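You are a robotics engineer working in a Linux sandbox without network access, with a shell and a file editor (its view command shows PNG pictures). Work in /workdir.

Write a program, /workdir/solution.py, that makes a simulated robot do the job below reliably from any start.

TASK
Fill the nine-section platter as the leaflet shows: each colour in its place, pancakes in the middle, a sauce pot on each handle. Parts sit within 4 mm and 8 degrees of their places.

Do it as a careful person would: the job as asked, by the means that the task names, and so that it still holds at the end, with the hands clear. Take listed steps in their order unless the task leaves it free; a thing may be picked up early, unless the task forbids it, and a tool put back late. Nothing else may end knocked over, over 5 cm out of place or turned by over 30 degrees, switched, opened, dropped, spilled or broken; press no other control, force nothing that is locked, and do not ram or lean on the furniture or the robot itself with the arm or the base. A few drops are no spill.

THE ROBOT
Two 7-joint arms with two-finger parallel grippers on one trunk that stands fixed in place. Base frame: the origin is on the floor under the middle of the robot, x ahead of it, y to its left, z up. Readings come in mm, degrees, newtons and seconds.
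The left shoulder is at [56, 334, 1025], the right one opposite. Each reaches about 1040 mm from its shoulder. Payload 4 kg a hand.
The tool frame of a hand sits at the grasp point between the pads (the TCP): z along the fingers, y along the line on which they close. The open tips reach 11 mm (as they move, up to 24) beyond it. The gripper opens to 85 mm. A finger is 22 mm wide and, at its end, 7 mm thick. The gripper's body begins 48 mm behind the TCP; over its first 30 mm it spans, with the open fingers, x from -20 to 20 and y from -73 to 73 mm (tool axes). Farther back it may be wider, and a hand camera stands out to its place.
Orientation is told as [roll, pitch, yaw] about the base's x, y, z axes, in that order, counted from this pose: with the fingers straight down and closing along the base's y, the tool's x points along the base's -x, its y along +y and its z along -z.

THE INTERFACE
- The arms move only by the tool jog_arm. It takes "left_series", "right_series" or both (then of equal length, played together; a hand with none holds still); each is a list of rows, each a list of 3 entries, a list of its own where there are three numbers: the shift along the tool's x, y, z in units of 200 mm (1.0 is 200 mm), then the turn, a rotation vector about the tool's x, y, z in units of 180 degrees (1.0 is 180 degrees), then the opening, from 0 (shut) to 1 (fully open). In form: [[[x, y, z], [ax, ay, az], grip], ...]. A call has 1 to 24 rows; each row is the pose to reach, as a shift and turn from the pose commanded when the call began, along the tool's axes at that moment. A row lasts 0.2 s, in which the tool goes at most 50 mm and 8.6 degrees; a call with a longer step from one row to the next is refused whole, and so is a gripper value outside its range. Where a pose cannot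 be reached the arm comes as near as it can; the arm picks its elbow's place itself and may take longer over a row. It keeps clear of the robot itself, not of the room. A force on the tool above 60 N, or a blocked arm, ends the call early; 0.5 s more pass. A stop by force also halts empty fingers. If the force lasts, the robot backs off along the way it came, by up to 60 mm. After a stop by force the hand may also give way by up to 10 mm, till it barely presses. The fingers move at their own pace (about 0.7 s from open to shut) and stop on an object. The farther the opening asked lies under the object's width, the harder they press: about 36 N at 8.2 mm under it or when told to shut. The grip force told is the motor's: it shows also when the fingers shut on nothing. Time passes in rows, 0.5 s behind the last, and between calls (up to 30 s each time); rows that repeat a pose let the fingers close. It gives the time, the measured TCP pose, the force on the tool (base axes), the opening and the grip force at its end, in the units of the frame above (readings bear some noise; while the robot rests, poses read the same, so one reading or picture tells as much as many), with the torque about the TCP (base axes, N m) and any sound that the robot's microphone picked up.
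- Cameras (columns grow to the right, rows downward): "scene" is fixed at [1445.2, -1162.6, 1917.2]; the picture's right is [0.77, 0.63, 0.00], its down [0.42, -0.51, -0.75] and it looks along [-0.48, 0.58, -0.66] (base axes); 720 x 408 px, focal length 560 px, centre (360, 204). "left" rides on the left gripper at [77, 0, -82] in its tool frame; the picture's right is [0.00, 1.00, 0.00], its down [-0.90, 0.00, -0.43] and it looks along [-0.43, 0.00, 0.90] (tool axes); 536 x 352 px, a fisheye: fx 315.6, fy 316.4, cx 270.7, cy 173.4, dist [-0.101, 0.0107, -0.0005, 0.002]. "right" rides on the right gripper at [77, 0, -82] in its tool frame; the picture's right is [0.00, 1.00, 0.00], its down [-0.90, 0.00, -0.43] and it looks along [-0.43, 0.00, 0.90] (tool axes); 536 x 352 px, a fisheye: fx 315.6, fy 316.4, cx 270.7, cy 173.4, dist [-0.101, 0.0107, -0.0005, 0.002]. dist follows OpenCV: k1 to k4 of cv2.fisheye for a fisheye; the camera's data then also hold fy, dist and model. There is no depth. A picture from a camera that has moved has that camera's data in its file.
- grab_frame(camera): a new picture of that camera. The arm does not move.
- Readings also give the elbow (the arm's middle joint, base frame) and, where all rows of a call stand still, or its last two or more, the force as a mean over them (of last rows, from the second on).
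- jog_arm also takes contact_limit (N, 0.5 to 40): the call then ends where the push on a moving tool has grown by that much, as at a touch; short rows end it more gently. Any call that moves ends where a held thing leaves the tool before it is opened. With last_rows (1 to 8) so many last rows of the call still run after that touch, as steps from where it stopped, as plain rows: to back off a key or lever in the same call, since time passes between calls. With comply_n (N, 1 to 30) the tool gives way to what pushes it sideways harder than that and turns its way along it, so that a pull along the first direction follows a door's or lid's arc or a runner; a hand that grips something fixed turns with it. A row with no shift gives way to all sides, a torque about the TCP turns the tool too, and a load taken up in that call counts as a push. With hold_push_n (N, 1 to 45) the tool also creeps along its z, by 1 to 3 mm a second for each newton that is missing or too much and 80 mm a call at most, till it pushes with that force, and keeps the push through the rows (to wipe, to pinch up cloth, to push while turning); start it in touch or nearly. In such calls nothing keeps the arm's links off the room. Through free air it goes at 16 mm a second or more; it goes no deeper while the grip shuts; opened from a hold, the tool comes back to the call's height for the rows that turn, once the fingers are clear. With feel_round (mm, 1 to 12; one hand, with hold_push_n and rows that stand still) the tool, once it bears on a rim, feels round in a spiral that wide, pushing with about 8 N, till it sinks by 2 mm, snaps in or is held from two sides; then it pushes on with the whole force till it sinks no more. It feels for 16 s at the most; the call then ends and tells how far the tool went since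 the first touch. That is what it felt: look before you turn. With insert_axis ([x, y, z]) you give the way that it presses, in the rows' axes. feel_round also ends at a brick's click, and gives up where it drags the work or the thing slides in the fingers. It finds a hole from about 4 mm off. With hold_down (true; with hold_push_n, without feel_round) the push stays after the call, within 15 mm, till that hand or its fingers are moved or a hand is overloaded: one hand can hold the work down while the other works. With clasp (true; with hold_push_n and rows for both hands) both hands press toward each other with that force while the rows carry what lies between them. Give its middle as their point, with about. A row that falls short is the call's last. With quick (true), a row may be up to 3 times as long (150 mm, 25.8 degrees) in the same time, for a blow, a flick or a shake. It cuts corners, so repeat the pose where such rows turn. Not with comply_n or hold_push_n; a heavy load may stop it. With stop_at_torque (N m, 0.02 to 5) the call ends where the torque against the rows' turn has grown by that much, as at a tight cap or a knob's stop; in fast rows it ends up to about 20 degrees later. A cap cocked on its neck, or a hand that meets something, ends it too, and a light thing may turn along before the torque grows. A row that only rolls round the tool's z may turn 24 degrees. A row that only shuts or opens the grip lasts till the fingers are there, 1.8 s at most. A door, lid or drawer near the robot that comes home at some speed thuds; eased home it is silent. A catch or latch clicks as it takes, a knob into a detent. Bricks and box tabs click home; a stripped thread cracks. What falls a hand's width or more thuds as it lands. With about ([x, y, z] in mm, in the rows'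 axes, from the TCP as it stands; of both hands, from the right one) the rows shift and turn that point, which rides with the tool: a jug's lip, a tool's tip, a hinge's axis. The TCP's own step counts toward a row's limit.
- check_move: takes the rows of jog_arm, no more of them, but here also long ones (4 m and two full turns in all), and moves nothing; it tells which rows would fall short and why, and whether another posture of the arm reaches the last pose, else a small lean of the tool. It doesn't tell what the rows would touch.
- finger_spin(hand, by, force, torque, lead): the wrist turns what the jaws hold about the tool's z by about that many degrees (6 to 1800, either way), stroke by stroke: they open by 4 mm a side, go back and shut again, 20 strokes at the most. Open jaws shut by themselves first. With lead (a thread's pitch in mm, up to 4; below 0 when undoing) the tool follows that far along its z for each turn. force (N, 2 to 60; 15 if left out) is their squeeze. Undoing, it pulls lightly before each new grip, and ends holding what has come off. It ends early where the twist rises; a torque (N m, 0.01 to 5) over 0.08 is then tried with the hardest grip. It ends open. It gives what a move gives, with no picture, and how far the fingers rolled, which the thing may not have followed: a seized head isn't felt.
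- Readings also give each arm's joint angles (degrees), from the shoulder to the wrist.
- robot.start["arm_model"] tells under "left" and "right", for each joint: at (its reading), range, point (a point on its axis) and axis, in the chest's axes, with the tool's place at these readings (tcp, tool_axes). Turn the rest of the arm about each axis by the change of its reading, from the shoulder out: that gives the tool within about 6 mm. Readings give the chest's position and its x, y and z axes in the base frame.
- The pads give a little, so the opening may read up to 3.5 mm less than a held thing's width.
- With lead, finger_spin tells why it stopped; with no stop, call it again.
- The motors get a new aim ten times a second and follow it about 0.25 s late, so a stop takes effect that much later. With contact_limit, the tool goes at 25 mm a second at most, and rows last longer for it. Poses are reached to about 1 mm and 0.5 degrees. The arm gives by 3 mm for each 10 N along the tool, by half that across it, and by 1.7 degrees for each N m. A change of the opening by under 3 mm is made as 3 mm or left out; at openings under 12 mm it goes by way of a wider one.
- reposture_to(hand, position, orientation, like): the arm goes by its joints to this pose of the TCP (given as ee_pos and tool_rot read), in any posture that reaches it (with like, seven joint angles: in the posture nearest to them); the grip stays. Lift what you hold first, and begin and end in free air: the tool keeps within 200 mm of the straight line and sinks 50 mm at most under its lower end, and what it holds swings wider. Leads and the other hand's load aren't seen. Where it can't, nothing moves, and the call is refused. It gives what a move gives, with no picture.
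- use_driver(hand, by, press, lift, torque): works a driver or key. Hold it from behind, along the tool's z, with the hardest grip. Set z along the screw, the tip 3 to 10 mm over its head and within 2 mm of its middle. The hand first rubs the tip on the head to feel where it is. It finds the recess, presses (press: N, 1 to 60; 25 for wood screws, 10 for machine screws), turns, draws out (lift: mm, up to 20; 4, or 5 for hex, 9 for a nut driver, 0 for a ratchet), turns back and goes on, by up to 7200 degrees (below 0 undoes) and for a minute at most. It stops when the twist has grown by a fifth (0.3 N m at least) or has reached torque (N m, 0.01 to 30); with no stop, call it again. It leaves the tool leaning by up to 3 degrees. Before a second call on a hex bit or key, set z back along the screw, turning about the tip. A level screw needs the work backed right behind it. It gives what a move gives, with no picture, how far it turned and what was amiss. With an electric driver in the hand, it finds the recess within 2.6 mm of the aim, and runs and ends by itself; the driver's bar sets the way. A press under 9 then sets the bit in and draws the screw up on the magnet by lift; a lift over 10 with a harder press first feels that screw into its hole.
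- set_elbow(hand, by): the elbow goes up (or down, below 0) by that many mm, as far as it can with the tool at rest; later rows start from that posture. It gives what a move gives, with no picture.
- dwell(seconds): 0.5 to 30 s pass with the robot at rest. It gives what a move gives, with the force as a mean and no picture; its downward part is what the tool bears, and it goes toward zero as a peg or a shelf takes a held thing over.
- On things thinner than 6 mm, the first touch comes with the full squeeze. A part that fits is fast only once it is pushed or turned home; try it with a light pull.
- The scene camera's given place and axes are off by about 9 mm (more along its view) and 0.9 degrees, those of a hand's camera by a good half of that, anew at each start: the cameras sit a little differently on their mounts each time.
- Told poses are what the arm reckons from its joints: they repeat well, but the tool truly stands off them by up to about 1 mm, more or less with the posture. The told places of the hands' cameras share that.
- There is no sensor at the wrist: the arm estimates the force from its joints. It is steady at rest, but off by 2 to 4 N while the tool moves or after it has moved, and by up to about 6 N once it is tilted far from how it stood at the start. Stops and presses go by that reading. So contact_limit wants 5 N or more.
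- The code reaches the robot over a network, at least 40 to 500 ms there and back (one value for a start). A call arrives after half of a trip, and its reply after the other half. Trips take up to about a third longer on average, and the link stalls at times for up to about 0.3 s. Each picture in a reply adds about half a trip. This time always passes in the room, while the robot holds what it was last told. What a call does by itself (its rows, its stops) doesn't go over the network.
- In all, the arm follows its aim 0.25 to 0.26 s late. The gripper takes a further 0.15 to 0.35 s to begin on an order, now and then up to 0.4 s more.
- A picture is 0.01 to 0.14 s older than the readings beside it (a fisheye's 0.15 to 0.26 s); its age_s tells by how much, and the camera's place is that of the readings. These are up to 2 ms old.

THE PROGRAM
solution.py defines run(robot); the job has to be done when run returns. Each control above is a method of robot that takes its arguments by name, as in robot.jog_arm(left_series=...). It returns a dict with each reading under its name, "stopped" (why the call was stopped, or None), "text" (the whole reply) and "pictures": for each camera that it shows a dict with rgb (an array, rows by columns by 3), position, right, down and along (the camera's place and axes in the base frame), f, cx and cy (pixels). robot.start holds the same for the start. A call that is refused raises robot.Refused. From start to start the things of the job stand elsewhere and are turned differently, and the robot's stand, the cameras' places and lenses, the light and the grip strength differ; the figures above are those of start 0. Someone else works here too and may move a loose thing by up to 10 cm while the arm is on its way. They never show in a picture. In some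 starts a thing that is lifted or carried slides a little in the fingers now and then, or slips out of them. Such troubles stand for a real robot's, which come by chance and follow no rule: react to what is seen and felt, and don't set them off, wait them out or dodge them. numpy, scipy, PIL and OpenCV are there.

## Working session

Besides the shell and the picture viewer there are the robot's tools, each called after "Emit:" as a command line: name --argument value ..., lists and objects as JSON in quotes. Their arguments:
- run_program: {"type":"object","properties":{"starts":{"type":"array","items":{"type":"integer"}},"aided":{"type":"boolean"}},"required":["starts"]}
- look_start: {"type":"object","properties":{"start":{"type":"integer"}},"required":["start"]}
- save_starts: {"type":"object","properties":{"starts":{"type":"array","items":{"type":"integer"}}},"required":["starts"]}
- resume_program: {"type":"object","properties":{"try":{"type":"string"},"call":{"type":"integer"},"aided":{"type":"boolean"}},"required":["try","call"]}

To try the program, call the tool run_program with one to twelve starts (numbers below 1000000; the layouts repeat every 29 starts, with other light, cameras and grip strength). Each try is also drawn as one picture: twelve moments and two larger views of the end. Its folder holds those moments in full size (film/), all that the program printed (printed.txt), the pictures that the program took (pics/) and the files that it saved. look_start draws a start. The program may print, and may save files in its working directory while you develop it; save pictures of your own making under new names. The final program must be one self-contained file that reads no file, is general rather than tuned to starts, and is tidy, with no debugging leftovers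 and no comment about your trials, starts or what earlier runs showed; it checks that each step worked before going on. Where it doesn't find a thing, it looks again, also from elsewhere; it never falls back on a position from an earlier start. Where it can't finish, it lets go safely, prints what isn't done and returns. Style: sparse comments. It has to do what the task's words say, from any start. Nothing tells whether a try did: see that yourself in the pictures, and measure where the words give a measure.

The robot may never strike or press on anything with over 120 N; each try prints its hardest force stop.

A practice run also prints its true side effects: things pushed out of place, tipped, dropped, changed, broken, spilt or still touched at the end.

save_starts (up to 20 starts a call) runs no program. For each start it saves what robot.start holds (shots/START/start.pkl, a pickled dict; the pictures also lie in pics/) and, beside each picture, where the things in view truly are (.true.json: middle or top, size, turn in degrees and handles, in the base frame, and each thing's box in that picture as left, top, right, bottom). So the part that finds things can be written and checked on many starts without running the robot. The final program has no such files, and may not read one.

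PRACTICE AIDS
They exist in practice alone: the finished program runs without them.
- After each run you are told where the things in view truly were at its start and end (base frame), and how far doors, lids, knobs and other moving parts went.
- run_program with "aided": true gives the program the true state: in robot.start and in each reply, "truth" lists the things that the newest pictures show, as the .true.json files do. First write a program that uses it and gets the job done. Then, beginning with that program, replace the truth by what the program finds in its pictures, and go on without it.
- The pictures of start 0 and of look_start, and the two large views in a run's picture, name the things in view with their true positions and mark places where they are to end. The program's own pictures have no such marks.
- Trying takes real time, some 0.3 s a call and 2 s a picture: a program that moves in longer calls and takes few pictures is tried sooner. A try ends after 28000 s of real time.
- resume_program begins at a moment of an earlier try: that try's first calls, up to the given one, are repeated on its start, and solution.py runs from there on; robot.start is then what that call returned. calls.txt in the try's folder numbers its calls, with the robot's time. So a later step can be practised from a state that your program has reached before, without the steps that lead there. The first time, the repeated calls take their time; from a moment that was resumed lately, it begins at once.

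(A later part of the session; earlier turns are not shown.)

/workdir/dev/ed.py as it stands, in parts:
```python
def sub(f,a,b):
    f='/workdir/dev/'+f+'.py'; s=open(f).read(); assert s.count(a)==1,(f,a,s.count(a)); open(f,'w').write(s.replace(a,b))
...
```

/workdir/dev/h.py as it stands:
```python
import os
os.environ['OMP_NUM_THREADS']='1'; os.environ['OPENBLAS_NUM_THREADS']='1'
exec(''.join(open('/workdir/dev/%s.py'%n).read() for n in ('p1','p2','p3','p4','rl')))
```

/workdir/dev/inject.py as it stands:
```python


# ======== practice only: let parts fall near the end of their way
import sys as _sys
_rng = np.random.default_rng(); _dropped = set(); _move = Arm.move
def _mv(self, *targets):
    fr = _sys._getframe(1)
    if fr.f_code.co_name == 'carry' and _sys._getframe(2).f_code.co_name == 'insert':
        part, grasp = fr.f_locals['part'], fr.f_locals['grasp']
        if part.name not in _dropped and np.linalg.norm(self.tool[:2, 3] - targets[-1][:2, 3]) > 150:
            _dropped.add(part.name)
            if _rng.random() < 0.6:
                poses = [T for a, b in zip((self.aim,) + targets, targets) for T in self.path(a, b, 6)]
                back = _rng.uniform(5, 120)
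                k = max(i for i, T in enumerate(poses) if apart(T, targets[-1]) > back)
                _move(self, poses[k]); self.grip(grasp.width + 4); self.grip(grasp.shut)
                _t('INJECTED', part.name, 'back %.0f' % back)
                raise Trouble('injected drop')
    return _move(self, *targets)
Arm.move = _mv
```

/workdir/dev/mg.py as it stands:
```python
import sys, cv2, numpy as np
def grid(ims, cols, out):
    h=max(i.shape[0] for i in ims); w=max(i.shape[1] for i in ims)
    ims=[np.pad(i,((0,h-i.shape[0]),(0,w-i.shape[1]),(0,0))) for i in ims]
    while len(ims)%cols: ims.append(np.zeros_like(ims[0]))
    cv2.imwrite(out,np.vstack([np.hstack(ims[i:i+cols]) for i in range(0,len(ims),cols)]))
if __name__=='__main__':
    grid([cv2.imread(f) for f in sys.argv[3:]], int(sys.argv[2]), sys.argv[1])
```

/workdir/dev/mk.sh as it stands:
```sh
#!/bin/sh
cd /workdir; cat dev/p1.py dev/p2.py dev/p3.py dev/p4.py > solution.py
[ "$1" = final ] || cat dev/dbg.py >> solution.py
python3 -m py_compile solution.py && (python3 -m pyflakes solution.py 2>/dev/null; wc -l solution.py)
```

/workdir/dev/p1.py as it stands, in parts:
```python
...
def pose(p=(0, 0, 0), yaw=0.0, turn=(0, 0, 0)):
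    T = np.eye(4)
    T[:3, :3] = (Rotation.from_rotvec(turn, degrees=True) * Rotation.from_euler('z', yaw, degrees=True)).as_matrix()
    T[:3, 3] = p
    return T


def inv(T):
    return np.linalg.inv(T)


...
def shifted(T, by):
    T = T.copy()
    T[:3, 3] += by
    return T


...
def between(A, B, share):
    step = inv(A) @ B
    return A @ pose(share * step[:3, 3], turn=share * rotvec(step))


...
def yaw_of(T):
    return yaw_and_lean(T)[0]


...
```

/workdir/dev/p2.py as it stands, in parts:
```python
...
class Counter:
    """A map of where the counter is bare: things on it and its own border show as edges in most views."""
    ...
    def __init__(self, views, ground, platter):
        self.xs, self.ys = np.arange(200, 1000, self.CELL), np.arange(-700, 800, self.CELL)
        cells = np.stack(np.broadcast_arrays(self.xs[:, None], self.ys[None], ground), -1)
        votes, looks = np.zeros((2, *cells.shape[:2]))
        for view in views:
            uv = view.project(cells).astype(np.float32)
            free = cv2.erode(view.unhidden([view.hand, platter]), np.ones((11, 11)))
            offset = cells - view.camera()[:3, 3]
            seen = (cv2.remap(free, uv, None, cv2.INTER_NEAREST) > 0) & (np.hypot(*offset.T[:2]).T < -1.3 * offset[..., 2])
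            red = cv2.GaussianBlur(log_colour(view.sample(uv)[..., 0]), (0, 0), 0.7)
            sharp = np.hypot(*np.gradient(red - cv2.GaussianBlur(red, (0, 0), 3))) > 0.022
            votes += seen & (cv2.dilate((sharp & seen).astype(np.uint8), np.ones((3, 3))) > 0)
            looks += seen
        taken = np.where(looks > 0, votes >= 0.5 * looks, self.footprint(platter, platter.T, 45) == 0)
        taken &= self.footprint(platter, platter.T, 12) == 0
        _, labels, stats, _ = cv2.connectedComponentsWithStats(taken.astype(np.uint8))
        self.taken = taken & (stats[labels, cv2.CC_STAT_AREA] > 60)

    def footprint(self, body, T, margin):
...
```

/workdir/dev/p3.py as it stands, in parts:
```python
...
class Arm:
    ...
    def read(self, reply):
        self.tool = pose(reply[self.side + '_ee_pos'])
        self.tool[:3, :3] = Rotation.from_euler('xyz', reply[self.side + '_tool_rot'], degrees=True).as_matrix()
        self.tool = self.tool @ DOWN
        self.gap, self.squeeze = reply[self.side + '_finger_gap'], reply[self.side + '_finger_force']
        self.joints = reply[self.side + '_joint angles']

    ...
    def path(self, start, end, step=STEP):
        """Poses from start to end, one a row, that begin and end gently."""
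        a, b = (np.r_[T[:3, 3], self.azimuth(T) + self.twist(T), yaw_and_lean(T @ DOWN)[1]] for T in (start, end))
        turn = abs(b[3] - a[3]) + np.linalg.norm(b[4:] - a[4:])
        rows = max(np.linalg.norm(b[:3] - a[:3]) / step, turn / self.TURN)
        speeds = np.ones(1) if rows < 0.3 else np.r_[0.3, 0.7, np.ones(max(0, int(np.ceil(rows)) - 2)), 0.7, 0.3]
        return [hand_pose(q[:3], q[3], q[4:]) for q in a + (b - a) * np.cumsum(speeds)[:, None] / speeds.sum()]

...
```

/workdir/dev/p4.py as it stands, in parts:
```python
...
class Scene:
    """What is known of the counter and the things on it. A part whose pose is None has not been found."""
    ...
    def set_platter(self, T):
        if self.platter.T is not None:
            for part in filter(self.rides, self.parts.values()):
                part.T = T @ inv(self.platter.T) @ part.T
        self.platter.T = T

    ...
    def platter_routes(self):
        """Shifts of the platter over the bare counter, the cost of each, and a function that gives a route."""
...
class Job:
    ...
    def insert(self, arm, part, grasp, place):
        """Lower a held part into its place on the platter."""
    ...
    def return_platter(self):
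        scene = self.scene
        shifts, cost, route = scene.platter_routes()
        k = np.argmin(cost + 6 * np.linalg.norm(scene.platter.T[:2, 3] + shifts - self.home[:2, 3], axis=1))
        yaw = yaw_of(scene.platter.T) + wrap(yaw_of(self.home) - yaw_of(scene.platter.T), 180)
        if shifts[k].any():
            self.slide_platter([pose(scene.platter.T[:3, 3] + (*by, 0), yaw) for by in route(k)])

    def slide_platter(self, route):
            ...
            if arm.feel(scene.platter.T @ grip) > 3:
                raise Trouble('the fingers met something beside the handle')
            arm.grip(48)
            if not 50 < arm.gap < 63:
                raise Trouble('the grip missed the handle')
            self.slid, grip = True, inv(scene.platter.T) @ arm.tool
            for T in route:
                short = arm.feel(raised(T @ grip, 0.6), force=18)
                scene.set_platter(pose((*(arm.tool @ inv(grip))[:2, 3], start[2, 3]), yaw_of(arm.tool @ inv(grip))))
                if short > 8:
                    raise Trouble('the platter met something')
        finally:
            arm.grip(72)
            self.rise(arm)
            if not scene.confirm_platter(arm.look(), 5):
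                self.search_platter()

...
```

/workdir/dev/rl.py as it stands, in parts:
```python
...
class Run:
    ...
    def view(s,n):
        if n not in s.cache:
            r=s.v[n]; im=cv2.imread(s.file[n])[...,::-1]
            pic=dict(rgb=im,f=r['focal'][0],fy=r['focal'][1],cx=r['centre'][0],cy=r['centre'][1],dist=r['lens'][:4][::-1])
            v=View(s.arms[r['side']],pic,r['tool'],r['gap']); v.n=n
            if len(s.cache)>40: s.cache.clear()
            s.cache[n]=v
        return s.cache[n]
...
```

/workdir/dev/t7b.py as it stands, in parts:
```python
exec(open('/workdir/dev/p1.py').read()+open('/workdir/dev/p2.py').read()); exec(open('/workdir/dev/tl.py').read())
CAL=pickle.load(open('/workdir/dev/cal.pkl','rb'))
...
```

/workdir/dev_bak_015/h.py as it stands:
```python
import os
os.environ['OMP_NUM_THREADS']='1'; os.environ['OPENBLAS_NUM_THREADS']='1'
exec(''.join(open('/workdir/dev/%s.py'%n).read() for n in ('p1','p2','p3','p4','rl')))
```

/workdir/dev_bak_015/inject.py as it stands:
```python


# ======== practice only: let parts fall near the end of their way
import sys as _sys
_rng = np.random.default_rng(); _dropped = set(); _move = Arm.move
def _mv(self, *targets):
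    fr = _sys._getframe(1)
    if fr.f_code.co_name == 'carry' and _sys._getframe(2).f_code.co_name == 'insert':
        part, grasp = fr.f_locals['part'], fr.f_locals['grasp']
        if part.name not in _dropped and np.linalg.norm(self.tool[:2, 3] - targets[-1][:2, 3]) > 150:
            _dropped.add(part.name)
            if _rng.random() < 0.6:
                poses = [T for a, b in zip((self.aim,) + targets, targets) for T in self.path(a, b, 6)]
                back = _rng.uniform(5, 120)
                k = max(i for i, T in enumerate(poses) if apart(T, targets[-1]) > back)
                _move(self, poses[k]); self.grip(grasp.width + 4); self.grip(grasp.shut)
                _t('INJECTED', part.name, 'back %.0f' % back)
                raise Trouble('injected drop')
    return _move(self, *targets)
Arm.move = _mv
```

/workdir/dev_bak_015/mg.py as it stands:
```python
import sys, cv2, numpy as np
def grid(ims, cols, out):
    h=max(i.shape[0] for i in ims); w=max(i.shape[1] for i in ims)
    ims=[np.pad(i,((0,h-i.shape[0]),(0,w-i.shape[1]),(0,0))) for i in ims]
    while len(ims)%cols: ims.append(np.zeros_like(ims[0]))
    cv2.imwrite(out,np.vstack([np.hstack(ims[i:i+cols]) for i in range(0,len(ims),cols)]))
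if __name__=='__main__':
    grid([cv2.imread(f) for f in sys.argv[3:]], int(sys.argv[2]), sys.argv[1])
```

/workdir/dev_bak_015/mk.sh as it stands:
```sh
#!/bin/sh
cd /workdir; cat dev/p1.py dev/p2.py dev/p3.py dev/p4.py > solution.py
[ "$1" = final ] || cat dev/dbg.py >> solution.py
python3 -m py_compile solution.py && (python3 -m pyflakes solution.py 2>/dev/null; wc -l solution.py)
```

View /workdir/runs/018_start731/film.png

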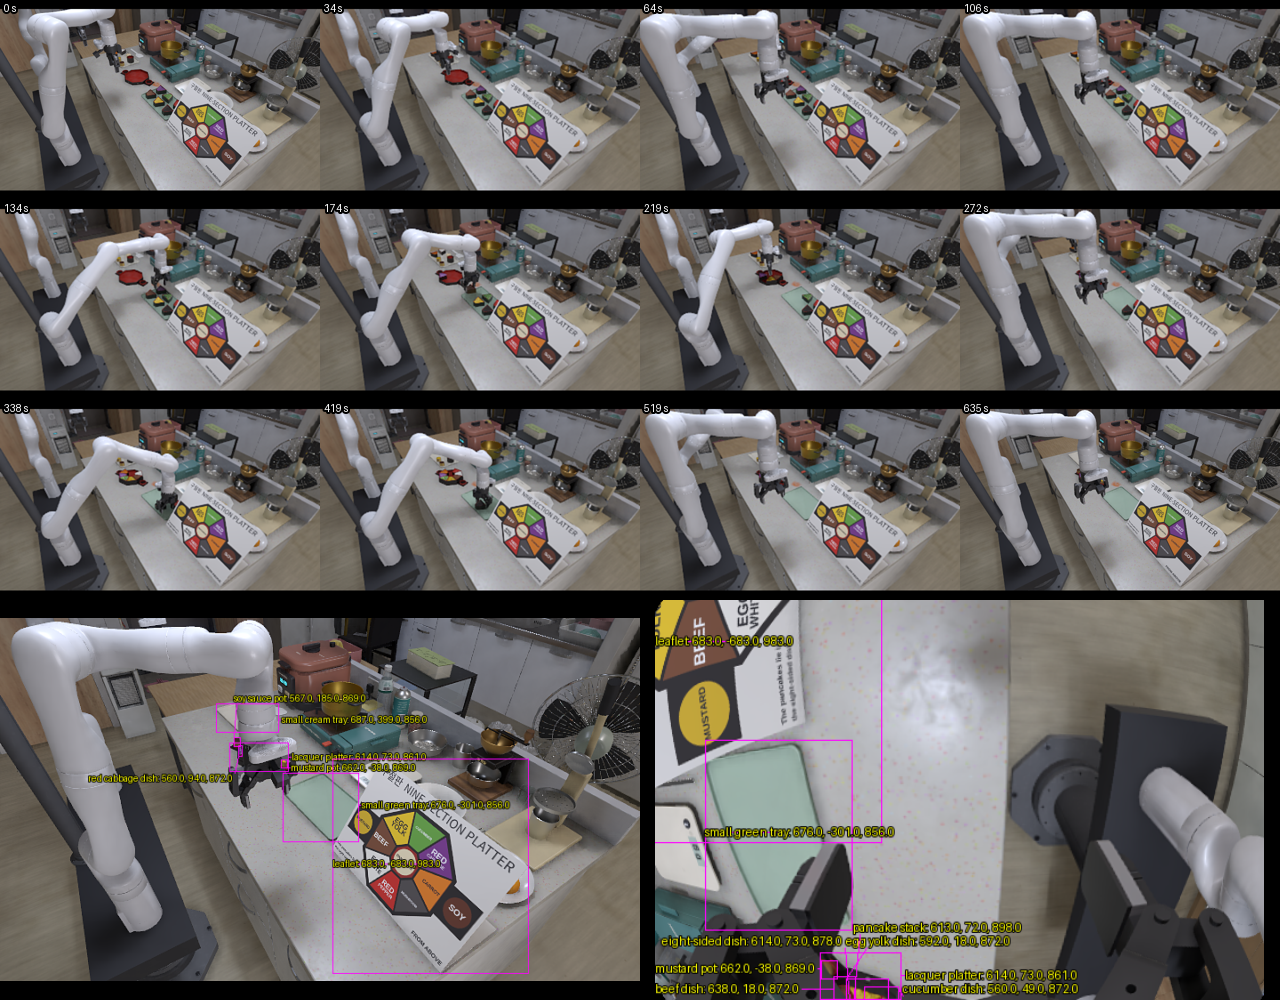

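```bash
cd /workdir && cat dev/rl.py; cat > dev/u15.py <<'E'
exec(open('/workdir/dev/h.py').read())
import sys
r=Run(sys.argv[1])
ns=[v['n'] for v in r.log['views']][1:14]
views=[r.view(n) for n in ns]
import re
tr=open('/workdir/runs/%s/trace.txt'%sys.argv[1]).read()
m=re.findall(r'tuned right.*\(([-\d.]+) ([-\d.]+) ([-\d.]+)\|([-\d.]+)',tr)[0]
s=Scene(); s.platter.T=pose(tuple(map(float,m[:3])),float(m[3])); s.ground=float(m[2])
s.counter=Counter(views,s.ground,s.platter)
img=np.dstack([s.counter.taken*255, s.counter.footprint(s.platter,s.platter.T,0)*255, s.counter.footprint(s.platter,s.platter.T,16)*128]).astype(np.uint8)
cv2.imwrite('/workdir/v/a.png',cv2.resize(img[::-1,::-1,::-1],None,fx=1.6,fy=1.6,interpolation=cv2.INTER_NEAREST))
home=s.platter.T
s.platter.T=shifted(home,(float(sys.argv[2]),float(sys.argv[3]),0))
sh,cost,route=s.platter_routes()
d=np.linalg.norm(s.platter.T[:2,3]+sh-home[:2,3],axis=1)
for k in np.argsort(d)[:25]: print(sh[k],round(d[k]),round(cost[k]))
E
python3 dev/u15.py 018_start731 -40 20
```

```text
# load a logged run: exec after p1..p4
import sys,pickle,glob,time,os
sys.path.insert(0,'/workdir/dev')
from mg import grid
np.set_printoptions(precision=2,suppress=True,linewidth=200)
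class FakeArm:
    def __init__(s,side): s.side=side; s.mount=CAMERA_MOUNT.copy(); s.white=np.array(LIGHT,float)
class Run:
    def __init__(s,pat):
        s.dir=sorted(glob.glob('/workdir/runs/%s*'%pat))[0]; s.log=pickle.load(open(s.dir+'/log.pkl','rb'))
        s.arms={h:FakeArm(h) for h in ('left','right')}
        for h in s.arms:
            if h in s.log: s.arms[h].mount,s.arms[h].white=s.log[h]
        s.v={r['n']:r for r in s.log['views']}; s.fits=s.log['fits']; s.cache={}
        files=sorted([f for f in glob.glob(s.dir+'/pics/*.png') if int(os.path.basename(f).split('_')[0])>0],key=lambda f:int(os.path.basename(f).split('_')[0])); s.file=dict(zip(s.v,files))
        s.bodies=dict(make_parts(),platter=make_platter())
    def view(s,n):
        if n not in s.cache:
            r=s.v[n]; im=cv2.imread(s.file[n])[...,::-1]
            pic=dict(rgb=im,f=r['focal'][0],fy=r['focal'][1],cx=r['centre'][0],cy=r['centre'][1],dist=r['lens'][:4][::-1])
            v=View(s.arms[r['side']],pic,r['tool'],r['gap']); v.n=n
            if len(s.cache)>40: s.cache.clear()
            s.cache[n]=v
        return s.cache[n]
    def others(s,f): return [s.bodies[k].at(T) for k,T in f['others'].items()]
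def draw(v,fits,s=1.5):
    im=cv2.resize(v.rgb[...,::-1].astype(np.uint8),None,fx=s,fy=s,interpolation=cv2.INTER_CUBIC)
    for f in fits:
        if f.count<12: continue
        for e,(o,st) in zip(f.edges,f.matches):
            if e.view is v:
                m=e.moves(f.T); q=e.uv+e.across*m[:,None]
                for a,ok in zip(q,st/(1+(o-m)**4)): cv2.circle(im,tuple(np.round((a+.5)*s-.5).astype(int)),1 if s<2 else 2,(0,255,0) if ok>.5 else (255,0,255),-1)
    return im
def _p(T): return 'None' if T is None else '(%.1f %.1f %.1f|%.1f t%.1f)' % (*T[:3, 3], yaw_of(T), tilt_of(T))
[ 40. -20.] 0 1065
[ 40. -10.] 10 1121
[ 50. -20.] 10 1082
[ 30. -20.] 10 1031
[ 40. -30.] 10 1075
[ 50. -10.] 14 1206
[ 30. -10.] 14 1028
[ 50. -30.] 14 1086
[ 30. -30.] 14 1102
[40.  0.] 20 1339
[ 20. -20.] 20 1079
[ 60. -20.] 20 1119
[ 40. -40.] 20 1088
[50.  0.] 22 1426
[30.  0.] 22 1401
[ 60. -10.] 22 1300
[ 20. -10.] 22 868
[ 20. -30.] 22 1280
[ 60. -30.] 22 1099
[ 30. -40.] 22 1162
[ 50. -40.] 22 1092
[60.  0.] 28 1477
[20.  0.] 28 845
[ 60. -40.] 28 1102
[ 20. -40.] 28 1352
```

View /workdir/v/a.png

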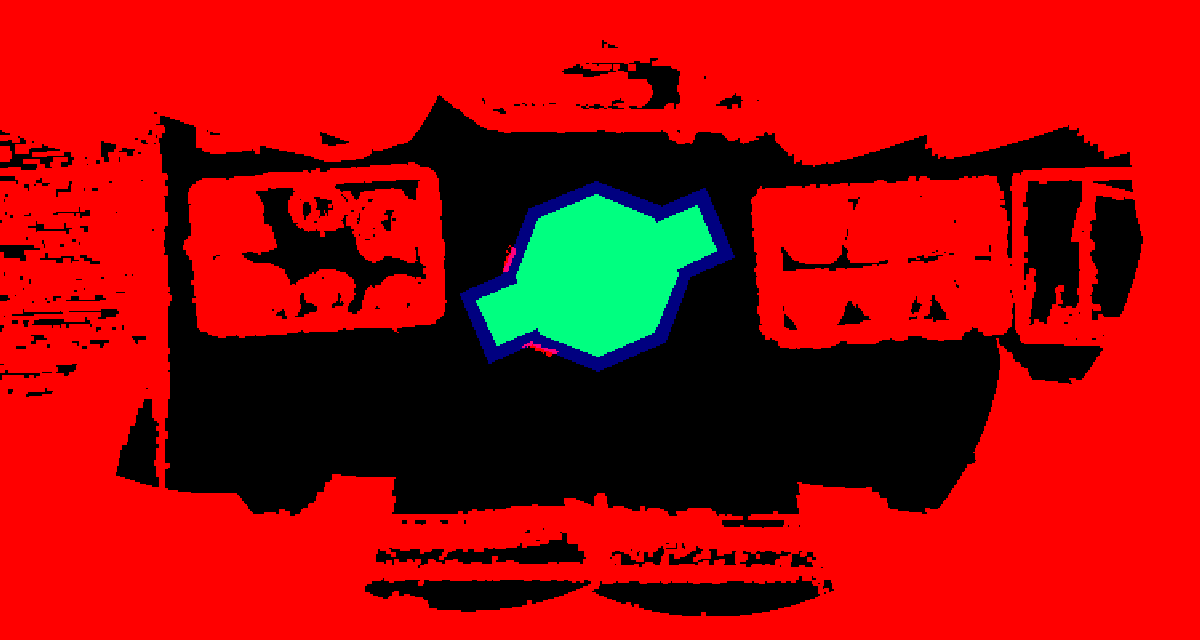

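```bash
cd /workdir && cat > /tmp/e.py <<'E'
import sys; sys.path.insert(0,'/workdir/dev')
from ed import sub
sub('dev/p2.py','''        self.taken = taken & (stats[labels, cv2.CC_STAT_AREA] > 60)
''','''        beyond_shadow = np.isin(labels, labels[self.footprint(platter, platter.T, 26) == 0])
        self.taken = taken & beyond_shadow & (stats[labels, cv2.CC_STAT_AREA] > 60)

    def clear(self, body, start, end):
        """Note that a body has slid this way."""
        for share in np.linspace(0, 1, 20):
            self.taken &= self.footprint(body, between(start, end, share), 4) == 0
''')
sub('dev/p4.py','''                scene.set_platter(pose((*(arm.tool @ inv(grip))[:2, 3], start[2, 3]), yaw_of(arm.tool @ inv(grip))))
''','''                reached = pose((*(arm.tool @ inv(grip))[:2, 3], start[2, 3]), yaw_of(arm.tool @ inv(grip)))
                scene.counter.clear(scene.platter, scene.platter.T, reached)
                scene.set_platter(reached)
''')
sub('dev/p4.py','cost + 6 * np.linalg','cost + 15 * np.linalg')
E
cat dev/ed.py; python3 /tmp/e.py; python3 dev/u15.py 018_start731 -40 20 | head -4; grep -B12 -A8 "not between" runs/018_start731/trace.txt runs/018_start793/trace.txt | cut -c18-220
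```

```text
def sub(f,a,b):
    f='/workdir/dev/'+f+'.py'; s=open(f).read(); assert s.count(a)==1,(f,a,s.count(a)); open(f,'w').write(s.replace(a,b))
def cut(f,a,b,new):
    f='/workdir/dev/'+f+'.py'; s=open(f).read(); assert s.count(a)==1,(f,a,s.count(a)); i=s.index(a); j=s.index(b,i+len(a)); open(f,'w').write(s[:i]+new+s[j:])
[ 40. -20.] 0 1065
[ 40. -10.] 10 1121
[ 50. -20.] 10 1082
[ 30. -20.] 10 1031
/trace.txt-141   326     l jog  (399.3 479.9 1139.9|90.0 t0.2) gap 64.0 0.2 F [-3.2, -2.5, -0.7] j3 3.9 j7 114.7 
/trace.txt-142   327     r set  (400.2 -479.6 1140.0|90.2 t0.1) gap 64.0 0.0 F [-0.7, -0.4, -2.6] j3 41.7 j7 -58.9 
/trace.txt-143   331     r jog  (525.4 -439.1 1044.5|-175.9 t0.1) gap 68.9 0.1 F [-1.6, -0.6, 0.4] j3 23.8 j7 25.7 
/trace.txt-144   334     r jog  (639.0 -400.1 957.3|-90.0 t0.1) gap 68.9 0.1 F [-2.6, -2.9, -1.6] j3 3.6 j7 98.5 
/trace.txt-145   334     look r 145
/trace.txt-145   334       fit mushroom  OK q0.94 n150 d [-0.2  1.3  0.9] [ 0.  -0.   0.2] (639.2 -398.6 854.5|0.3 t0.0)
/trace.txt-145   334       fit red pepper  OK q0.91 n161 d [0.4 1.6 1.5] [-0.1 -0.1  0.2] (725.3 -392.9 854.1|7.3 t0.1)
/trace.txt-146   336     r jog  (639.3 -399.0 921.8|-90.1 t0.1) gap 68.9 0.1 F [0.2, -0.3, 1.5] j3 3.2 j7 98.3 
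/trace.txt-147   338     r jog 7.0 (639.2 -398.6 893.3|-89.7 t0.2) gap 68.9 0.0 F [-0.3, 0.0, 0.8] j3 2.8 j7 98.7 
/trace.txt-148   338     look r 148
/trace.txt-148   338       fit mushroom  FAIL q0.20 n172 d [-1.7 -0.3  0.8] [-0.   0.  -0.2] (637.5 -398.8 855.2|0.1 t0.0)
/trace.txt-148   338       fit mushroom  FAIL q0.21 n171 d [-3.9 -2.4  2.8] [-3.7  4.3  0.4] (635.3 -401.1 857.2|0.7 t5.7)
/trace.txt:148   338 TROUBLE mushroom: not between the fingers
/trace.txt-148   338 RECOVER
/trace.txt-149   340     r jog  (639.3 -398.7 893.6|-89.7 t0.2) gap 68.9 0.1 F [-0.4, 0.1, 0.9] j3 2.8 j7 98.7 
/trace.txt-150   342     r jog  (639.6 -398.5 961.2|-89.7 t0.2) gap 68.9 0.1 F [0.9, -0.8, -3.6] j3 2.5 j7 98.3 
/trace.txt-150   342 PLAN red pepper right exact (0.0 0.0 39.2|-90.0 t0.0) c0 w57 from (725.2 -392.9 854.1|7.3 t0.0) spot (560.0 -76.0 850.6|0.0 t0.0) cpu 22
/trace.txt-151   344     r jog  (725.0 -393.0 958.2|-82.6 t0.2) gap 68.9 0.0 F [-2.0, 1.5, -0.5] j3 1.1 j7 103.3 
/trace.txt-152   344     look r 152
/trace.txt-152   344       fit red pepper  OK q0.92 n131 d [-0.2 -0.1  0.3] [-0.1 -0.  -0.1] (725.0 -393.0 854.4|7.2 t0.1)
/trace.txt-152   344       fit mushroom  FAIL q0.17 n151 d [-0.5  0.4  0.1] [0.  0.  0.6] (638.7 -398.2 854.6|0.9 t0.0)

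/trace.txt-234   491       fit platter  OK q0.84 n93 d [-0.1 -0.5 -0.5] [-0.  -0.  -0.1] (544.0 54.9 849.3|-169.4 t0.0)
/trace.txt-234   491       fit mustard  OK q0.64 n51 d [ 0.9 -0.1 -0.1] [ 0.  0. -0.] (664.3 77.4 854.3|10.6 t0.0)
/trace.txt-234   491 PLACED mustard [ 0.9 -0.1 -0.1] 0.0 True
/trace.txt-234   491 PLAN soy left exact (0.0 0.0 38.4|0.0 t0.0) c0 w42 from (623.0 384.3 851.5|180.0 t0.0) spot None cpu 25
/trace.txt-235   495     l jog  (622.9 384.6 955.7|-179.9 t0.2) gap 53.6 0.1 F [-0.4, 1.2, 0.1] j3 2.1 j7 6.4 
/trace.txt-236   495     look l 236
/trace.txt-236   495       fit soy  OK q0.80 n66 d [-0.9  1.   0.6] [ 0.  0. -0.] (623.9 383.3 852.1|180.0 t0.0)
/trace.txt-237   497     l jog  (623.7 382.5 917.9|-180.0 t0.2) gap 53.6 0.0 F [0.8, 1.2, 1.7] j3 2.0 j7 6.2 
/trace.txt-238   499     l jog 7.0 (623.8 382.8 890.1|-180.0 t0.2) gap 53.6 0.0 F [-1.3, 3.3, 0.1] j3 1.9 j7 6.3 
/trace.txt-239   499     look l 239
/trace.txt-239   499       fit soy  FAIL q0.11 n65 d [ 0.  -0.6  0. ] [-0.  0.  0.] (623.9 383.8 852.1|180.0 t0.0)
/trace.txt-239   499       fit soy  FAIL q0.11 n65 d [-0.2 -0.4  0.1] [-0.2  0.6 -0. ] (624.1 383.6 852.2|180.0 t0.6)
/trace.txt:239   499 TROUBLE soy: not between the fingers
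/trace.txt-239   499 RECOVER
/trace.txt-240   500     l jog  (623.9 382.9 890.4|-180.0 t0.2) gap 53.6 0.0 F [-1.5, 3.0, 0.2] j3 1.9 j7 6.3 
/trace.txt-241   503     l jog  (623.9 383.0 960.7|-179.9 t0.2) gap 53.6 0.0 F [0.2, 4.3, 0.1] j3 2.0 j7 6.2 
/trace.txt-241   503 PLAN soy left exact (0.0 0.0 38.4|0.0 t0.0) c0 w42 from (623.9 383.3 852.1|180.0 t0.0) spot None cpu 26
/trace.txt-242   504     l jog  (623.6 383.0 955.0|180.0 t0.3) gap 53.6 0.0 F [-0.2, 1.9, 1.7] j3 1.8 j7 6.5 
/trace.txt-243   504     look l 243
/trace.txt-243   504       fit soy  FAIL q0.07 n66 d [0.2 0.1 0.1] [ 0. -0. -0.] (623.8 383.2 852.2|180.0 t0.0)
/trace.txt-243   504       fit soy  FAIL q0.07 n65 d [0.1 0.1 0.1] [ 0. -0. -0.] (623.8 383.2 852.2|180.0 t0.0)Traceback (most recent call last):
  File "/tmp/e.py", line 3, in <module>
    sub('dev/p2.py','''        self.taken = taken & (stats[labels, cv2.CC_STAT_AREA] > 60)
    ~~~^^^^^^^^^^^^^^^^^^^^^^^^^^^^^^^^^^^^^^^^^^^^^^^^^^^^^^^^^^^^^^^^^^^^^^^^^^^^^^^^^^^
    ''','''        beyond_shadow = np.isin(labels, labels[self.footprint(platter, platter.T, 26) == 0])
    ^^^^^^^^^^^^^^^^^^^^^^^^^^^^^^^^^^^^^^^^^^^^^^^^^^^^^^^^^^^^^^^^^^^^^^^^^^^^^^^^^^^^^^^^^^^^^^^^^^^
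    ...<5 lines>...
                self.taken &= self.footprint(body, between(start, end, share), 4) == 0
                ^^^^^^^^^^^^^^^^^^^^^^^^^^^^^^^^^^^^^^^^^^^^^^^^^^^^^^^^^^^^^^^^^^^^^^
    ''')
    ^^^^
  File "/workdir/dev/ed.py", line 2, in sub
    f='/workdir/dev/'+f+'.py'; s=open(f).read(); assert s.count(a)==1,(f,a,s.count(a)); open(f,'w').write(s.replace(a,b))
                                 ~~~~^^^
FileNotFoundError: [Errno 2] No such file or directory: '/workdir/dev/dev/p2.py.py'
```

```bash
cd /workdir && sed -i "s#'dev/p\([0-9]\).py'#'p\1'#" /tmp/e.py && python3 /tmp/e.py; python3 dev/u15.py 018_start731 -40 20 | head -4; cat dev/u14.py; cat dev/u8.py | head -30
```

```text
[ 40. -20.] 0 45
[ 40. -10.] 10 42
[ 50. -20.] 10 55
[ 30. -20.] 10 37
exec(open('/workdir/dev/u12.py').read().replace("exec(open('/workdir/dev/fall.py').read())",""))
ims=[]
for a in sys.argv[1:]:
    R,c=getcase(a); s=scene_of(R,c); part=s.parts[c['name']]; views=[R.view(n) for n in c['ns']]; T0=part.T
    log=[]; _F=Fit.__init__
    def g(self,*a,**k): _F(self,*a,**k); log.append('%.2f'%self.quality)
    Fit.__init__=g; t=time.time(); ok=s.find_near(part,views); Fit.__init__=_F
    print(a,c['name'][:8],ok,_p(part.T),'seated' if s.seated(part) else '',*log[1::2],log[-1:],'%.0fs'%(time.time()-t))
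    for v in views[:2]:
        im,sc,off=crop(v,part.T); wire(im,v,part,(0,255,0) if ok else (0,0,255),sc,off); cv2.putText(im,a+c['name'][:5],(2,12),0,0.45,(255,255,0),1); ims.append(im)
grid(ims,8,'/workdir/v/a.png')
# list / replay find_near cases
exec(open('/workdir/dev/h.py').read())
def cases(pats):
    for p in pats:
        R=Run(p)
        for c in R.log.get('near',[]): yield R,c
def scene_of(R,c):
    s=Scene(); s.ground=c['ground']; s.places=c['places']
    for k,T in c['others'].items(): (s.platter if k=='platter' else s.parts[k]).T=T
    s.parts[c['name']].T=c['T']; return s
if __name__=='__main__':
    ims=[]
    for a in sys.argv[1:]:
        r,n=a.split(':'); n=int(n)
        R,c=[(R,c) for R,c in cases([r]) if n in c['ns']][0]
        for k in c['ns'][:3]:
            v=R.view(k); uv=v.project((c['T'][:3,3]*(1,1,0)+(0,0,880))[None])[0]
            im=(255*(v.rgb[...,::-1]/255)**0.75).astype(np.uint8)
            im=cv2.resize(cv2.getRectSubPix(im,(220,220),(float(uv[0]),float(uv[1]))),None,fx=1.2,fy=1.2,interpolation=cv2.INTER_CUBIC)
            cv2.putText(im,'%s %d'%(c['name'][:8],k),(5,20),0,0.6,(255,255,0),2); ims.append(im)
    grid(ims,6,'/workdir/v/a.png')
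```

```bash
cd /workdir && sed -i 's/_rng.random() < 0.6/_rng.random() < 0.3/' dev/inject.py && dev/mk.sh && cat dev/inject.py >> solution.py
```

```text
1946 solution.py
```

Emit:
run_program --starts '[515,731,82,30]'

```text
start 515: the program ran to its end; ended at 1296 s after 613 calls; force stops 0; side effects: none; picture: runs/019_start515/film.png
truly, at the start (base frame, mm): lacquer platter middle [630.0, 36.0, 861.0], turned 14.0 degrees; cucumber dish middle [739.0, -315.0, 871.0], turned 92.0 degrees; egg yolk dish middle [653.0, -315.0, 871.0], turned -89.0 degrees; beef dish middle [653.0, -220.0, 871.0], turned -90.0 degrees; egg white dish middle [700.0, 498.0, 871.0], turned 93.0 degrees; red pepper dish middle [739.0, -410.0, 871.0], turned -87.0 degrees; mushroom dish middle [653.0, -410.0, 871.0], turned -94.0 degrees; carrot dish middle [614.0, 492.0, 871.0], turned 96.0 degrees; red cabbage dish middle [739.0, -220.0, 871.0], turned -90.0 degrees; eight-sided dish middle [707.0, 300.0, 877.0], turned 92.0 degrees; pancake stack middle [714.0, 419.0, 867.0], turned -86.0 degrees; mustard pot middle [670.0, 360.0, 868.0], turned -86.0 degrees; soy sauce pot middle [613.0, 361.0, 868.0], turned -90.0 degrees; small cream tray middle [663.0, 400.0, 856.0], turned -86.0 degrees
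truly, at the end (base frame, mm): lacquer platter middle [631.0, 35.0, 861.0], turned 14.0 degrees; cucumber dish middle [616.0, 93.0, 872.0], turned 14.0 degrees; egg yolk dish middle [580.0, 67.0, 872.0], turned 59.0 degrees; beef dish middle [573.0, 21.0, 872.0], turned 104.0 degrees; egg white dish middle [600.0, -16.0, 872.0], turned 149.0 degrees; red pepper dish middle [646.0, -23.0, 872.0], turned -166.0 degrees; mushroom dish middle [682.0, 5.0, 872.0], turned -121.0 degrees; carrot dish middle [687.0, 49.0, 872.0], turned -76.0 degrees; red cabbage dish middle [661.0, 86.0, 872.0], turned -31.0 degrees; eight-sided dish middle [631.0, 35.0, 878.0], turned 104.0 degrees; pancake stack middle [630.0, 36.0, 898.0], turned -117.0 degrees; mustard pot middle [512.0, 6.0, 869.0], turned 17.0 degrees; soy sauce pot middle [748.0, 64.0, 869.0], turned 82.0 degrees; small cream tray middle [663.0, 400.0, 856.0], turned -86.0 degrees; leaflet middle [696.0, -682.0, 983.0], turned -90.0 degrees; small green tray middle [696.0, -315.0, 856.0], turned -90.0 degrees
truly, parts that move: right island drawer slides from 0 (shut) to 359 (open) mm: 0 at the start, 0 to 0 on the way, 0 at the end; camping stove knob turns from 0 (shut) to 150 (open) degrees: 0 at the start, 0 to 0 on the way, 0 at the end; canister lever turns from 0 (shut) to 45 (open) degrees: 0 at the start, 0 to 0 on the way, 0 at the end; kitchen scale tare button slides from 0 (shut) to 2 (open) mm: -0 at the start, -0 to -0 on the way, -0 at the end; middle island drawer slides from 0 (shut) to 359 (open) mm: 0 at the start, 0 to 0 on the way, 0 at the end; left island drawer slides from 0 (shut) to 359 (open) mm: 0 at the start, 0 to 0 on the way, 0 at the end; rice cooker cook button slides from 0 (shut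) to 3 (open) mm: -0 at the start, -0 to -0 on the way, -0 at the end; rice cooker cancel button slides from 0 (shut) to 3 (open) mm: -0 at the start, -0 to -0 on the way, -0 at the end
injected drop
injected drop
what the right hand held slipped out
injected drop
what the right hand held slipped out
injected drop
injected drop
The platter is filled.

start 731: the program ran to its end; ended at 994 s after 453 calls; force stops 0; side effects: none; picture: runs/019_start731/film.png
truly, at the start (base frame, mm): lacquer platter middle [655.0, 53.0, 861.0], turned -67.0 degrees; cucumber dish middle [719.0, -298.0, 871.0], turned 96.0 degrees; egg yolk dish middle [633.0, -304.0, 871.0], turned -85.0 degrees; beef dish middle [627.0, -209.0, 871.0], turned -86.0 degrees; egg white dish middle [724.0, 497.0, 871.0], turned 93.0 degrees; red pepper dish middle [725.0, -393.0, 871.0], turned -83.0 degrees; mushroom dish middle [639.0, -399.0, 871.0], turned -90.0 degrees; carrot dish middle [641.0, 474.0, 871.0], turned 2.0 degrees; red cabbage dish middle [713.0, -203.0, 871.0], turned -86.0 degrees; eight-sided dish middle [722.0, 310.0, 877.0], turned -169.0 degrees; pancake stack middle [740.0, 398.0, 867.0], turned 175.0 degrees; mustard pot middle [637.0, 378.0, 868.0], turned -137.0 degrees; soy sauce pot middle [631.0, 290.0, 868.0], turned -129.0 degrees; small green tray middle [676.0, -301.0, 856.0], turned -86.0 degrees
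truly, at the end (base frame, mm): lacquer platter middle [656.0, 53.0, 861.0], turned -67.0 degrees; cucumber dish middle [601.0, 30.0, 872.0], turned 113.0 degrees; egg yolk dish middle [633.0, -2.0, 872.0], turned 158.0 degrees; beef dish middle [677.0, -3.0, 872.0], turned -158.0 degrees; egg white dish middle [710.0, 30.0, 872.0], turned -113.0 degrees; red pepper dish middle [710.0, 75.0, 872.0], turned -67.0 degrees; mushroom dish middle [678.0, 107.0, 872.0], turned -22.0 degrees; carrot dish middle [633.0, 107.0, 872.0], turned 23.0 degrees; red cabbage dish middle [601.0, 75.0, 872.0], turned 68.0 degrees; eight-sided dish middle [656.0, 53.0, 878.0], turned 157.0 degrees; pancake stack middle [656.0, 53.0, 898.0], turned 76.0 degrees; mustard pot middle [701.0, -59.0, 869.0], turned 158.0 degrees; soy sauce pot middle [609.0, 165.0, 869.0], turned -3.0 degrees; leaflet middle [683.0, -683.0, 983.0], turned -89.0 degrees; small cream tray middle [687.0, 399.0, 856.0], turned -86.0 degrees; small green tray middle [676.0, -301.0, 856.0], turned -86.0 degrees
truly, parts that move: camping stove knob turns from 0 (shut) to 150 (open) degrees: 0 at the start, 0 to 0 on the way, 0 at the end; canister lever turns from 0 (shut) to 45 (open) degrees: 0 at the start, 0 to 0 on the way, 0 at the end; kitchen scale tare button slides from 0 (shut) to 2 (open) mm: -0 at the start, -0 to -0 on the way, -0 at the end; rice cooker cook button slides from 0 (shut) to 3 (open) mm: -0 at the start, -0 to -0 on the way, -0 at the end; rice cooker cancel button slides from 0 (shut) to 3 (open) mm: -0 at the start, -0 to -0 on the way, -0 at the end
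injected drop
injected drop
injected drop
injected drop
The platter is filled.

start 82: the program ran to its end; ended at 1212 s after 510 calls; force stops 0; side effects: none; picture: runs/019_start82/film.png
truly, at the start (base frame, mm): lacquer platter middle [649.0, 198.0, 861.0], turned 173.0 degrees; cucumber dish middle [739.0, -215.0, 871.0], turned 92.0 degrees; egg yolk dish middle [653.0, -215.0, 871.0], turned -89.0 degrees; beef dish middle [653.0, -120.0, 871.0], turned -90.0 degrees; egg white dish middle [717.0, 600.0, 871.0], turned 92.0 degrees; red pepper dish middle [739.0, -310.0, 871.0], turned -87.0 degrees; mushroom dish middle [653.0, -310.0, 871.0], turned -94.0 degrees; carrot dish middle [631.0, 597.0, 871.0], turned 95.0 degrees; red cabbage dish middle [739.0, -120.0, 871.0], turned -90.0 degrees; eight-sided dish middle [732.0, 405.0, 877.0], turned -88.0 degrees; pancake stack middle [729.0, 521.0, 867.0], turned -88.0 degrees; mustard pot middle [623.0, 477.0, 868.0], turned -163.0 degrees; soy sauce pot middle [623.0, 393.0, 868.0], turned 110.0 degrees; small green tray middle [696.0, -215.0, 856.0], turned -90.0 degrees; small cream tray middle [677.0, 503.0, 856.0], turned -88.0 degrees; middle island drawer middle [564.0, -50.0, 713.0], slid to 0.0 (shut 0.0, open 359.0)
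truly, at the end (base frame, mm): lacquer platter middle [650.0, 198.0, 861.0], turned 172.0 degrees; cucumber dish middle [641.0, 139.0, 872.0], turned 172.0 degrees; egg yolk dish middle [685.0, 150.0, 872.0], turned -144.0 degrees; beef dish middle [708.0, 188.0, 872.0], turned -99.0 degrees; egg white dish middle [698.0, 232.0, 872.0], turned -54.0 degrees; red pepper dish middle [658.0, 256.0, 872.0], turned -9.0 degrees; mushroom dish middle [615.0, 246.0, 872.0], turned 36.0 degrees; carrot dish middle [593.0, 206.0, 872.0], turned 80.0 degrees; red cabbage dish middle [602.0, 163.0, 872.0], turned 127.0 degrees; eight-sided dish middle [650.0, 197.0, 878.0], turned 172.0 degrees; pancake stack middle [649.0, 196.0, 898.0], turned -125.0 degrees; mustard pot middle [769.0, 179.0, 869.0], turned 159.0 degrees; soy sauce pot middle [529.0, 216.0, 869.0], turned -33.0 degrees; leaflet middle [696.0, -582.0, 983.0], turned -90.0 degrees; small cream tray middle [677.0, 503.0, 856.0], turned -88.0 degrees
truly, parts that move: middle island drawer slides from 0 (shut) to 359 (open) mm: 0 at the start, 0 to 0 on the way, 0 at the end; left island drawer slides from 0 (shut) to 359 (open) mm: 0 at the start, 0 to 0 on the way, 0 at the end; right island drawer slides from 0 (shut) to 359 (open) mm: 0 at the start, 0 to 0 on the way, 0 at the end; kitchen scale tare button slides from 0 (shut) to 2 (open) mm: -0 at the start, -0 to -0 on the way, -0 at the end; camping stove knob turns from 0 (shut) to 150 (open) degrees: 0 at the start, 0 to 0 on the way, 0 at the end; canister lever turns from 0 (shut) to 45 (open) degrees: 0 at the start, 0 to 0 on the way, 0 at the end; rice cooker cook button slides from 0 (shut) to 3 (open) mm: -0 at the start, -0 to -0 on the way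, -0 at the end; rice cooker cancel button slides from 0 (shut) to 3 (open) mm: -0 at the start, -0 to -0 on the way, -0 at the end
injected drop
injected drop
injected drop
injected drop
injected drop
The platter is filled.

start 30: the program ran to its end; ended at 848 s after 383 calls; force stops 0; side effects: none; picture: runs/019_start30/film.png
truly, at the start (base frame, mm): lacquer platter middle [653.0, -5.0, 861.0], turned 109.0 degrees; cucumber dish middle [739.0, -365.0, 871.0], turned 92.0 degrees; egg yolk dish middle [653.0, -365.0, 871.0], turned -89.0 degrees; beef dish middle [653.0, -270.0, 871.0], turned -90.0 degrees; egg white dish middle [720.0, 451.0, 871.0], turned 89.0 degrees; red pepper dish middle [739.0, -460.0, 871.0], turned -87.0 degrees; mushroom dish middle [653.0, -460.0, 871.0], turned -94.0 degrees; carrot dish middle [634.0, 451.0, 871.0], turned 92.0 degrees; red cabbage dish middle [739.0, -270.0, 871.0], turned -90.0 degrees; eight-sided dish middle [697.0, 251.0, 877.0], turned -87.0 degrees; pancake stack middle [729.0, 372.0, 867.0], turned -90.0 degrees; mustard pot middle [682.0, 316.0, 868.0], turned -90.0 degrees; soy sauce pot middle [611.0, 305.0, 868.0], turned -36.0 degrees; small cream tray middle [677.0, 356.0, 856.0], turned -90.0 degrees
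truly, at the end (base frame, mm): lacquer platter middle [653.0, -6.0, 861.0], turned 108.0 degrees; cucumber dish middle [597.0, -24.0, 872.0], turned 108.0 degrees; egg yolk dish middle [626.0, -59.0, 872.0], turned 153.0 degrees; beef dish middle [672.0, -62.0, 872.0], turned -162.0 degrees; egg white dish middle [706.0, -33.0, 872.0], turned -116.0 degrees; red pepper dish middle [709.0, 12.0, 872.0], turned -72.0 degrees; mushroom dish middle [679.0, 46.0, 872.0], turned -28.0 degrees; carrot dish middle [634.0, 49.0, 872.0], turned 19.0 degrees; red cabbage dish middle [600.0, 20.0, 872.0], turned 64.0 degrees; eight-sided dish middle [653.0, -7.0, 878.0], turned -72.0 degrees; pancake stack middle [653.0, -7.0, 898.0], turned -102.0 degrees; mustard pot middle [690.0, -121.0, 869.0], turned -147.0 degrees; soy sauce pot middle [615.0, 109.0, 869.0], turned -92.0 degrees; small cream tray middle [677.0, 356.0, 856.0], turned -90.0 degrees; small green tray middle [696.0, -365.0, 856.0], turned -90.0 degrees; leaflet middle [696.0, -732.0, 983.0], turned -90.0 degrees
truly, parts that move: right island drawer slides from 0 (shut) to 359 (open) mm: 0 at the start, 0 to 0 on the way, 0 at the end; kitchen scale tare button slides from 0 (shut) to 2 (open) mm: -0 at the start, -0 to -0 on the way, -0 at the end; camping stove knob turns from 0 (shut) to 150 (open) degrees: 0 at the start, 0 to 0 on the way, 0 at the end; canister lever turns from 0 (shut) to 45 (open) degrees: 0 at the start, 0 to 0 on the way, 0 at the end; middle island drawer slides from 0 (shut) to 359 (open) mm: 0 at the start, 0 to 0 on the way, 0 at the end; left island drawer slides from 0 (shut) to 359 (open) mm: 0 at the start, 0 to 0 on the way, 0 at the end; rice cooker cook button slides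 from 0 (shut) to 3 (open) mm: -0 at the start, -0 to -0 on the way, -0 at the end; rice cooker cancel button slides from 0 (shut) to 3 (open) mm: -0 at the start, -0 to -0 on the way, -0 at the end
injected drop
injected drop
The platter is filled.
```

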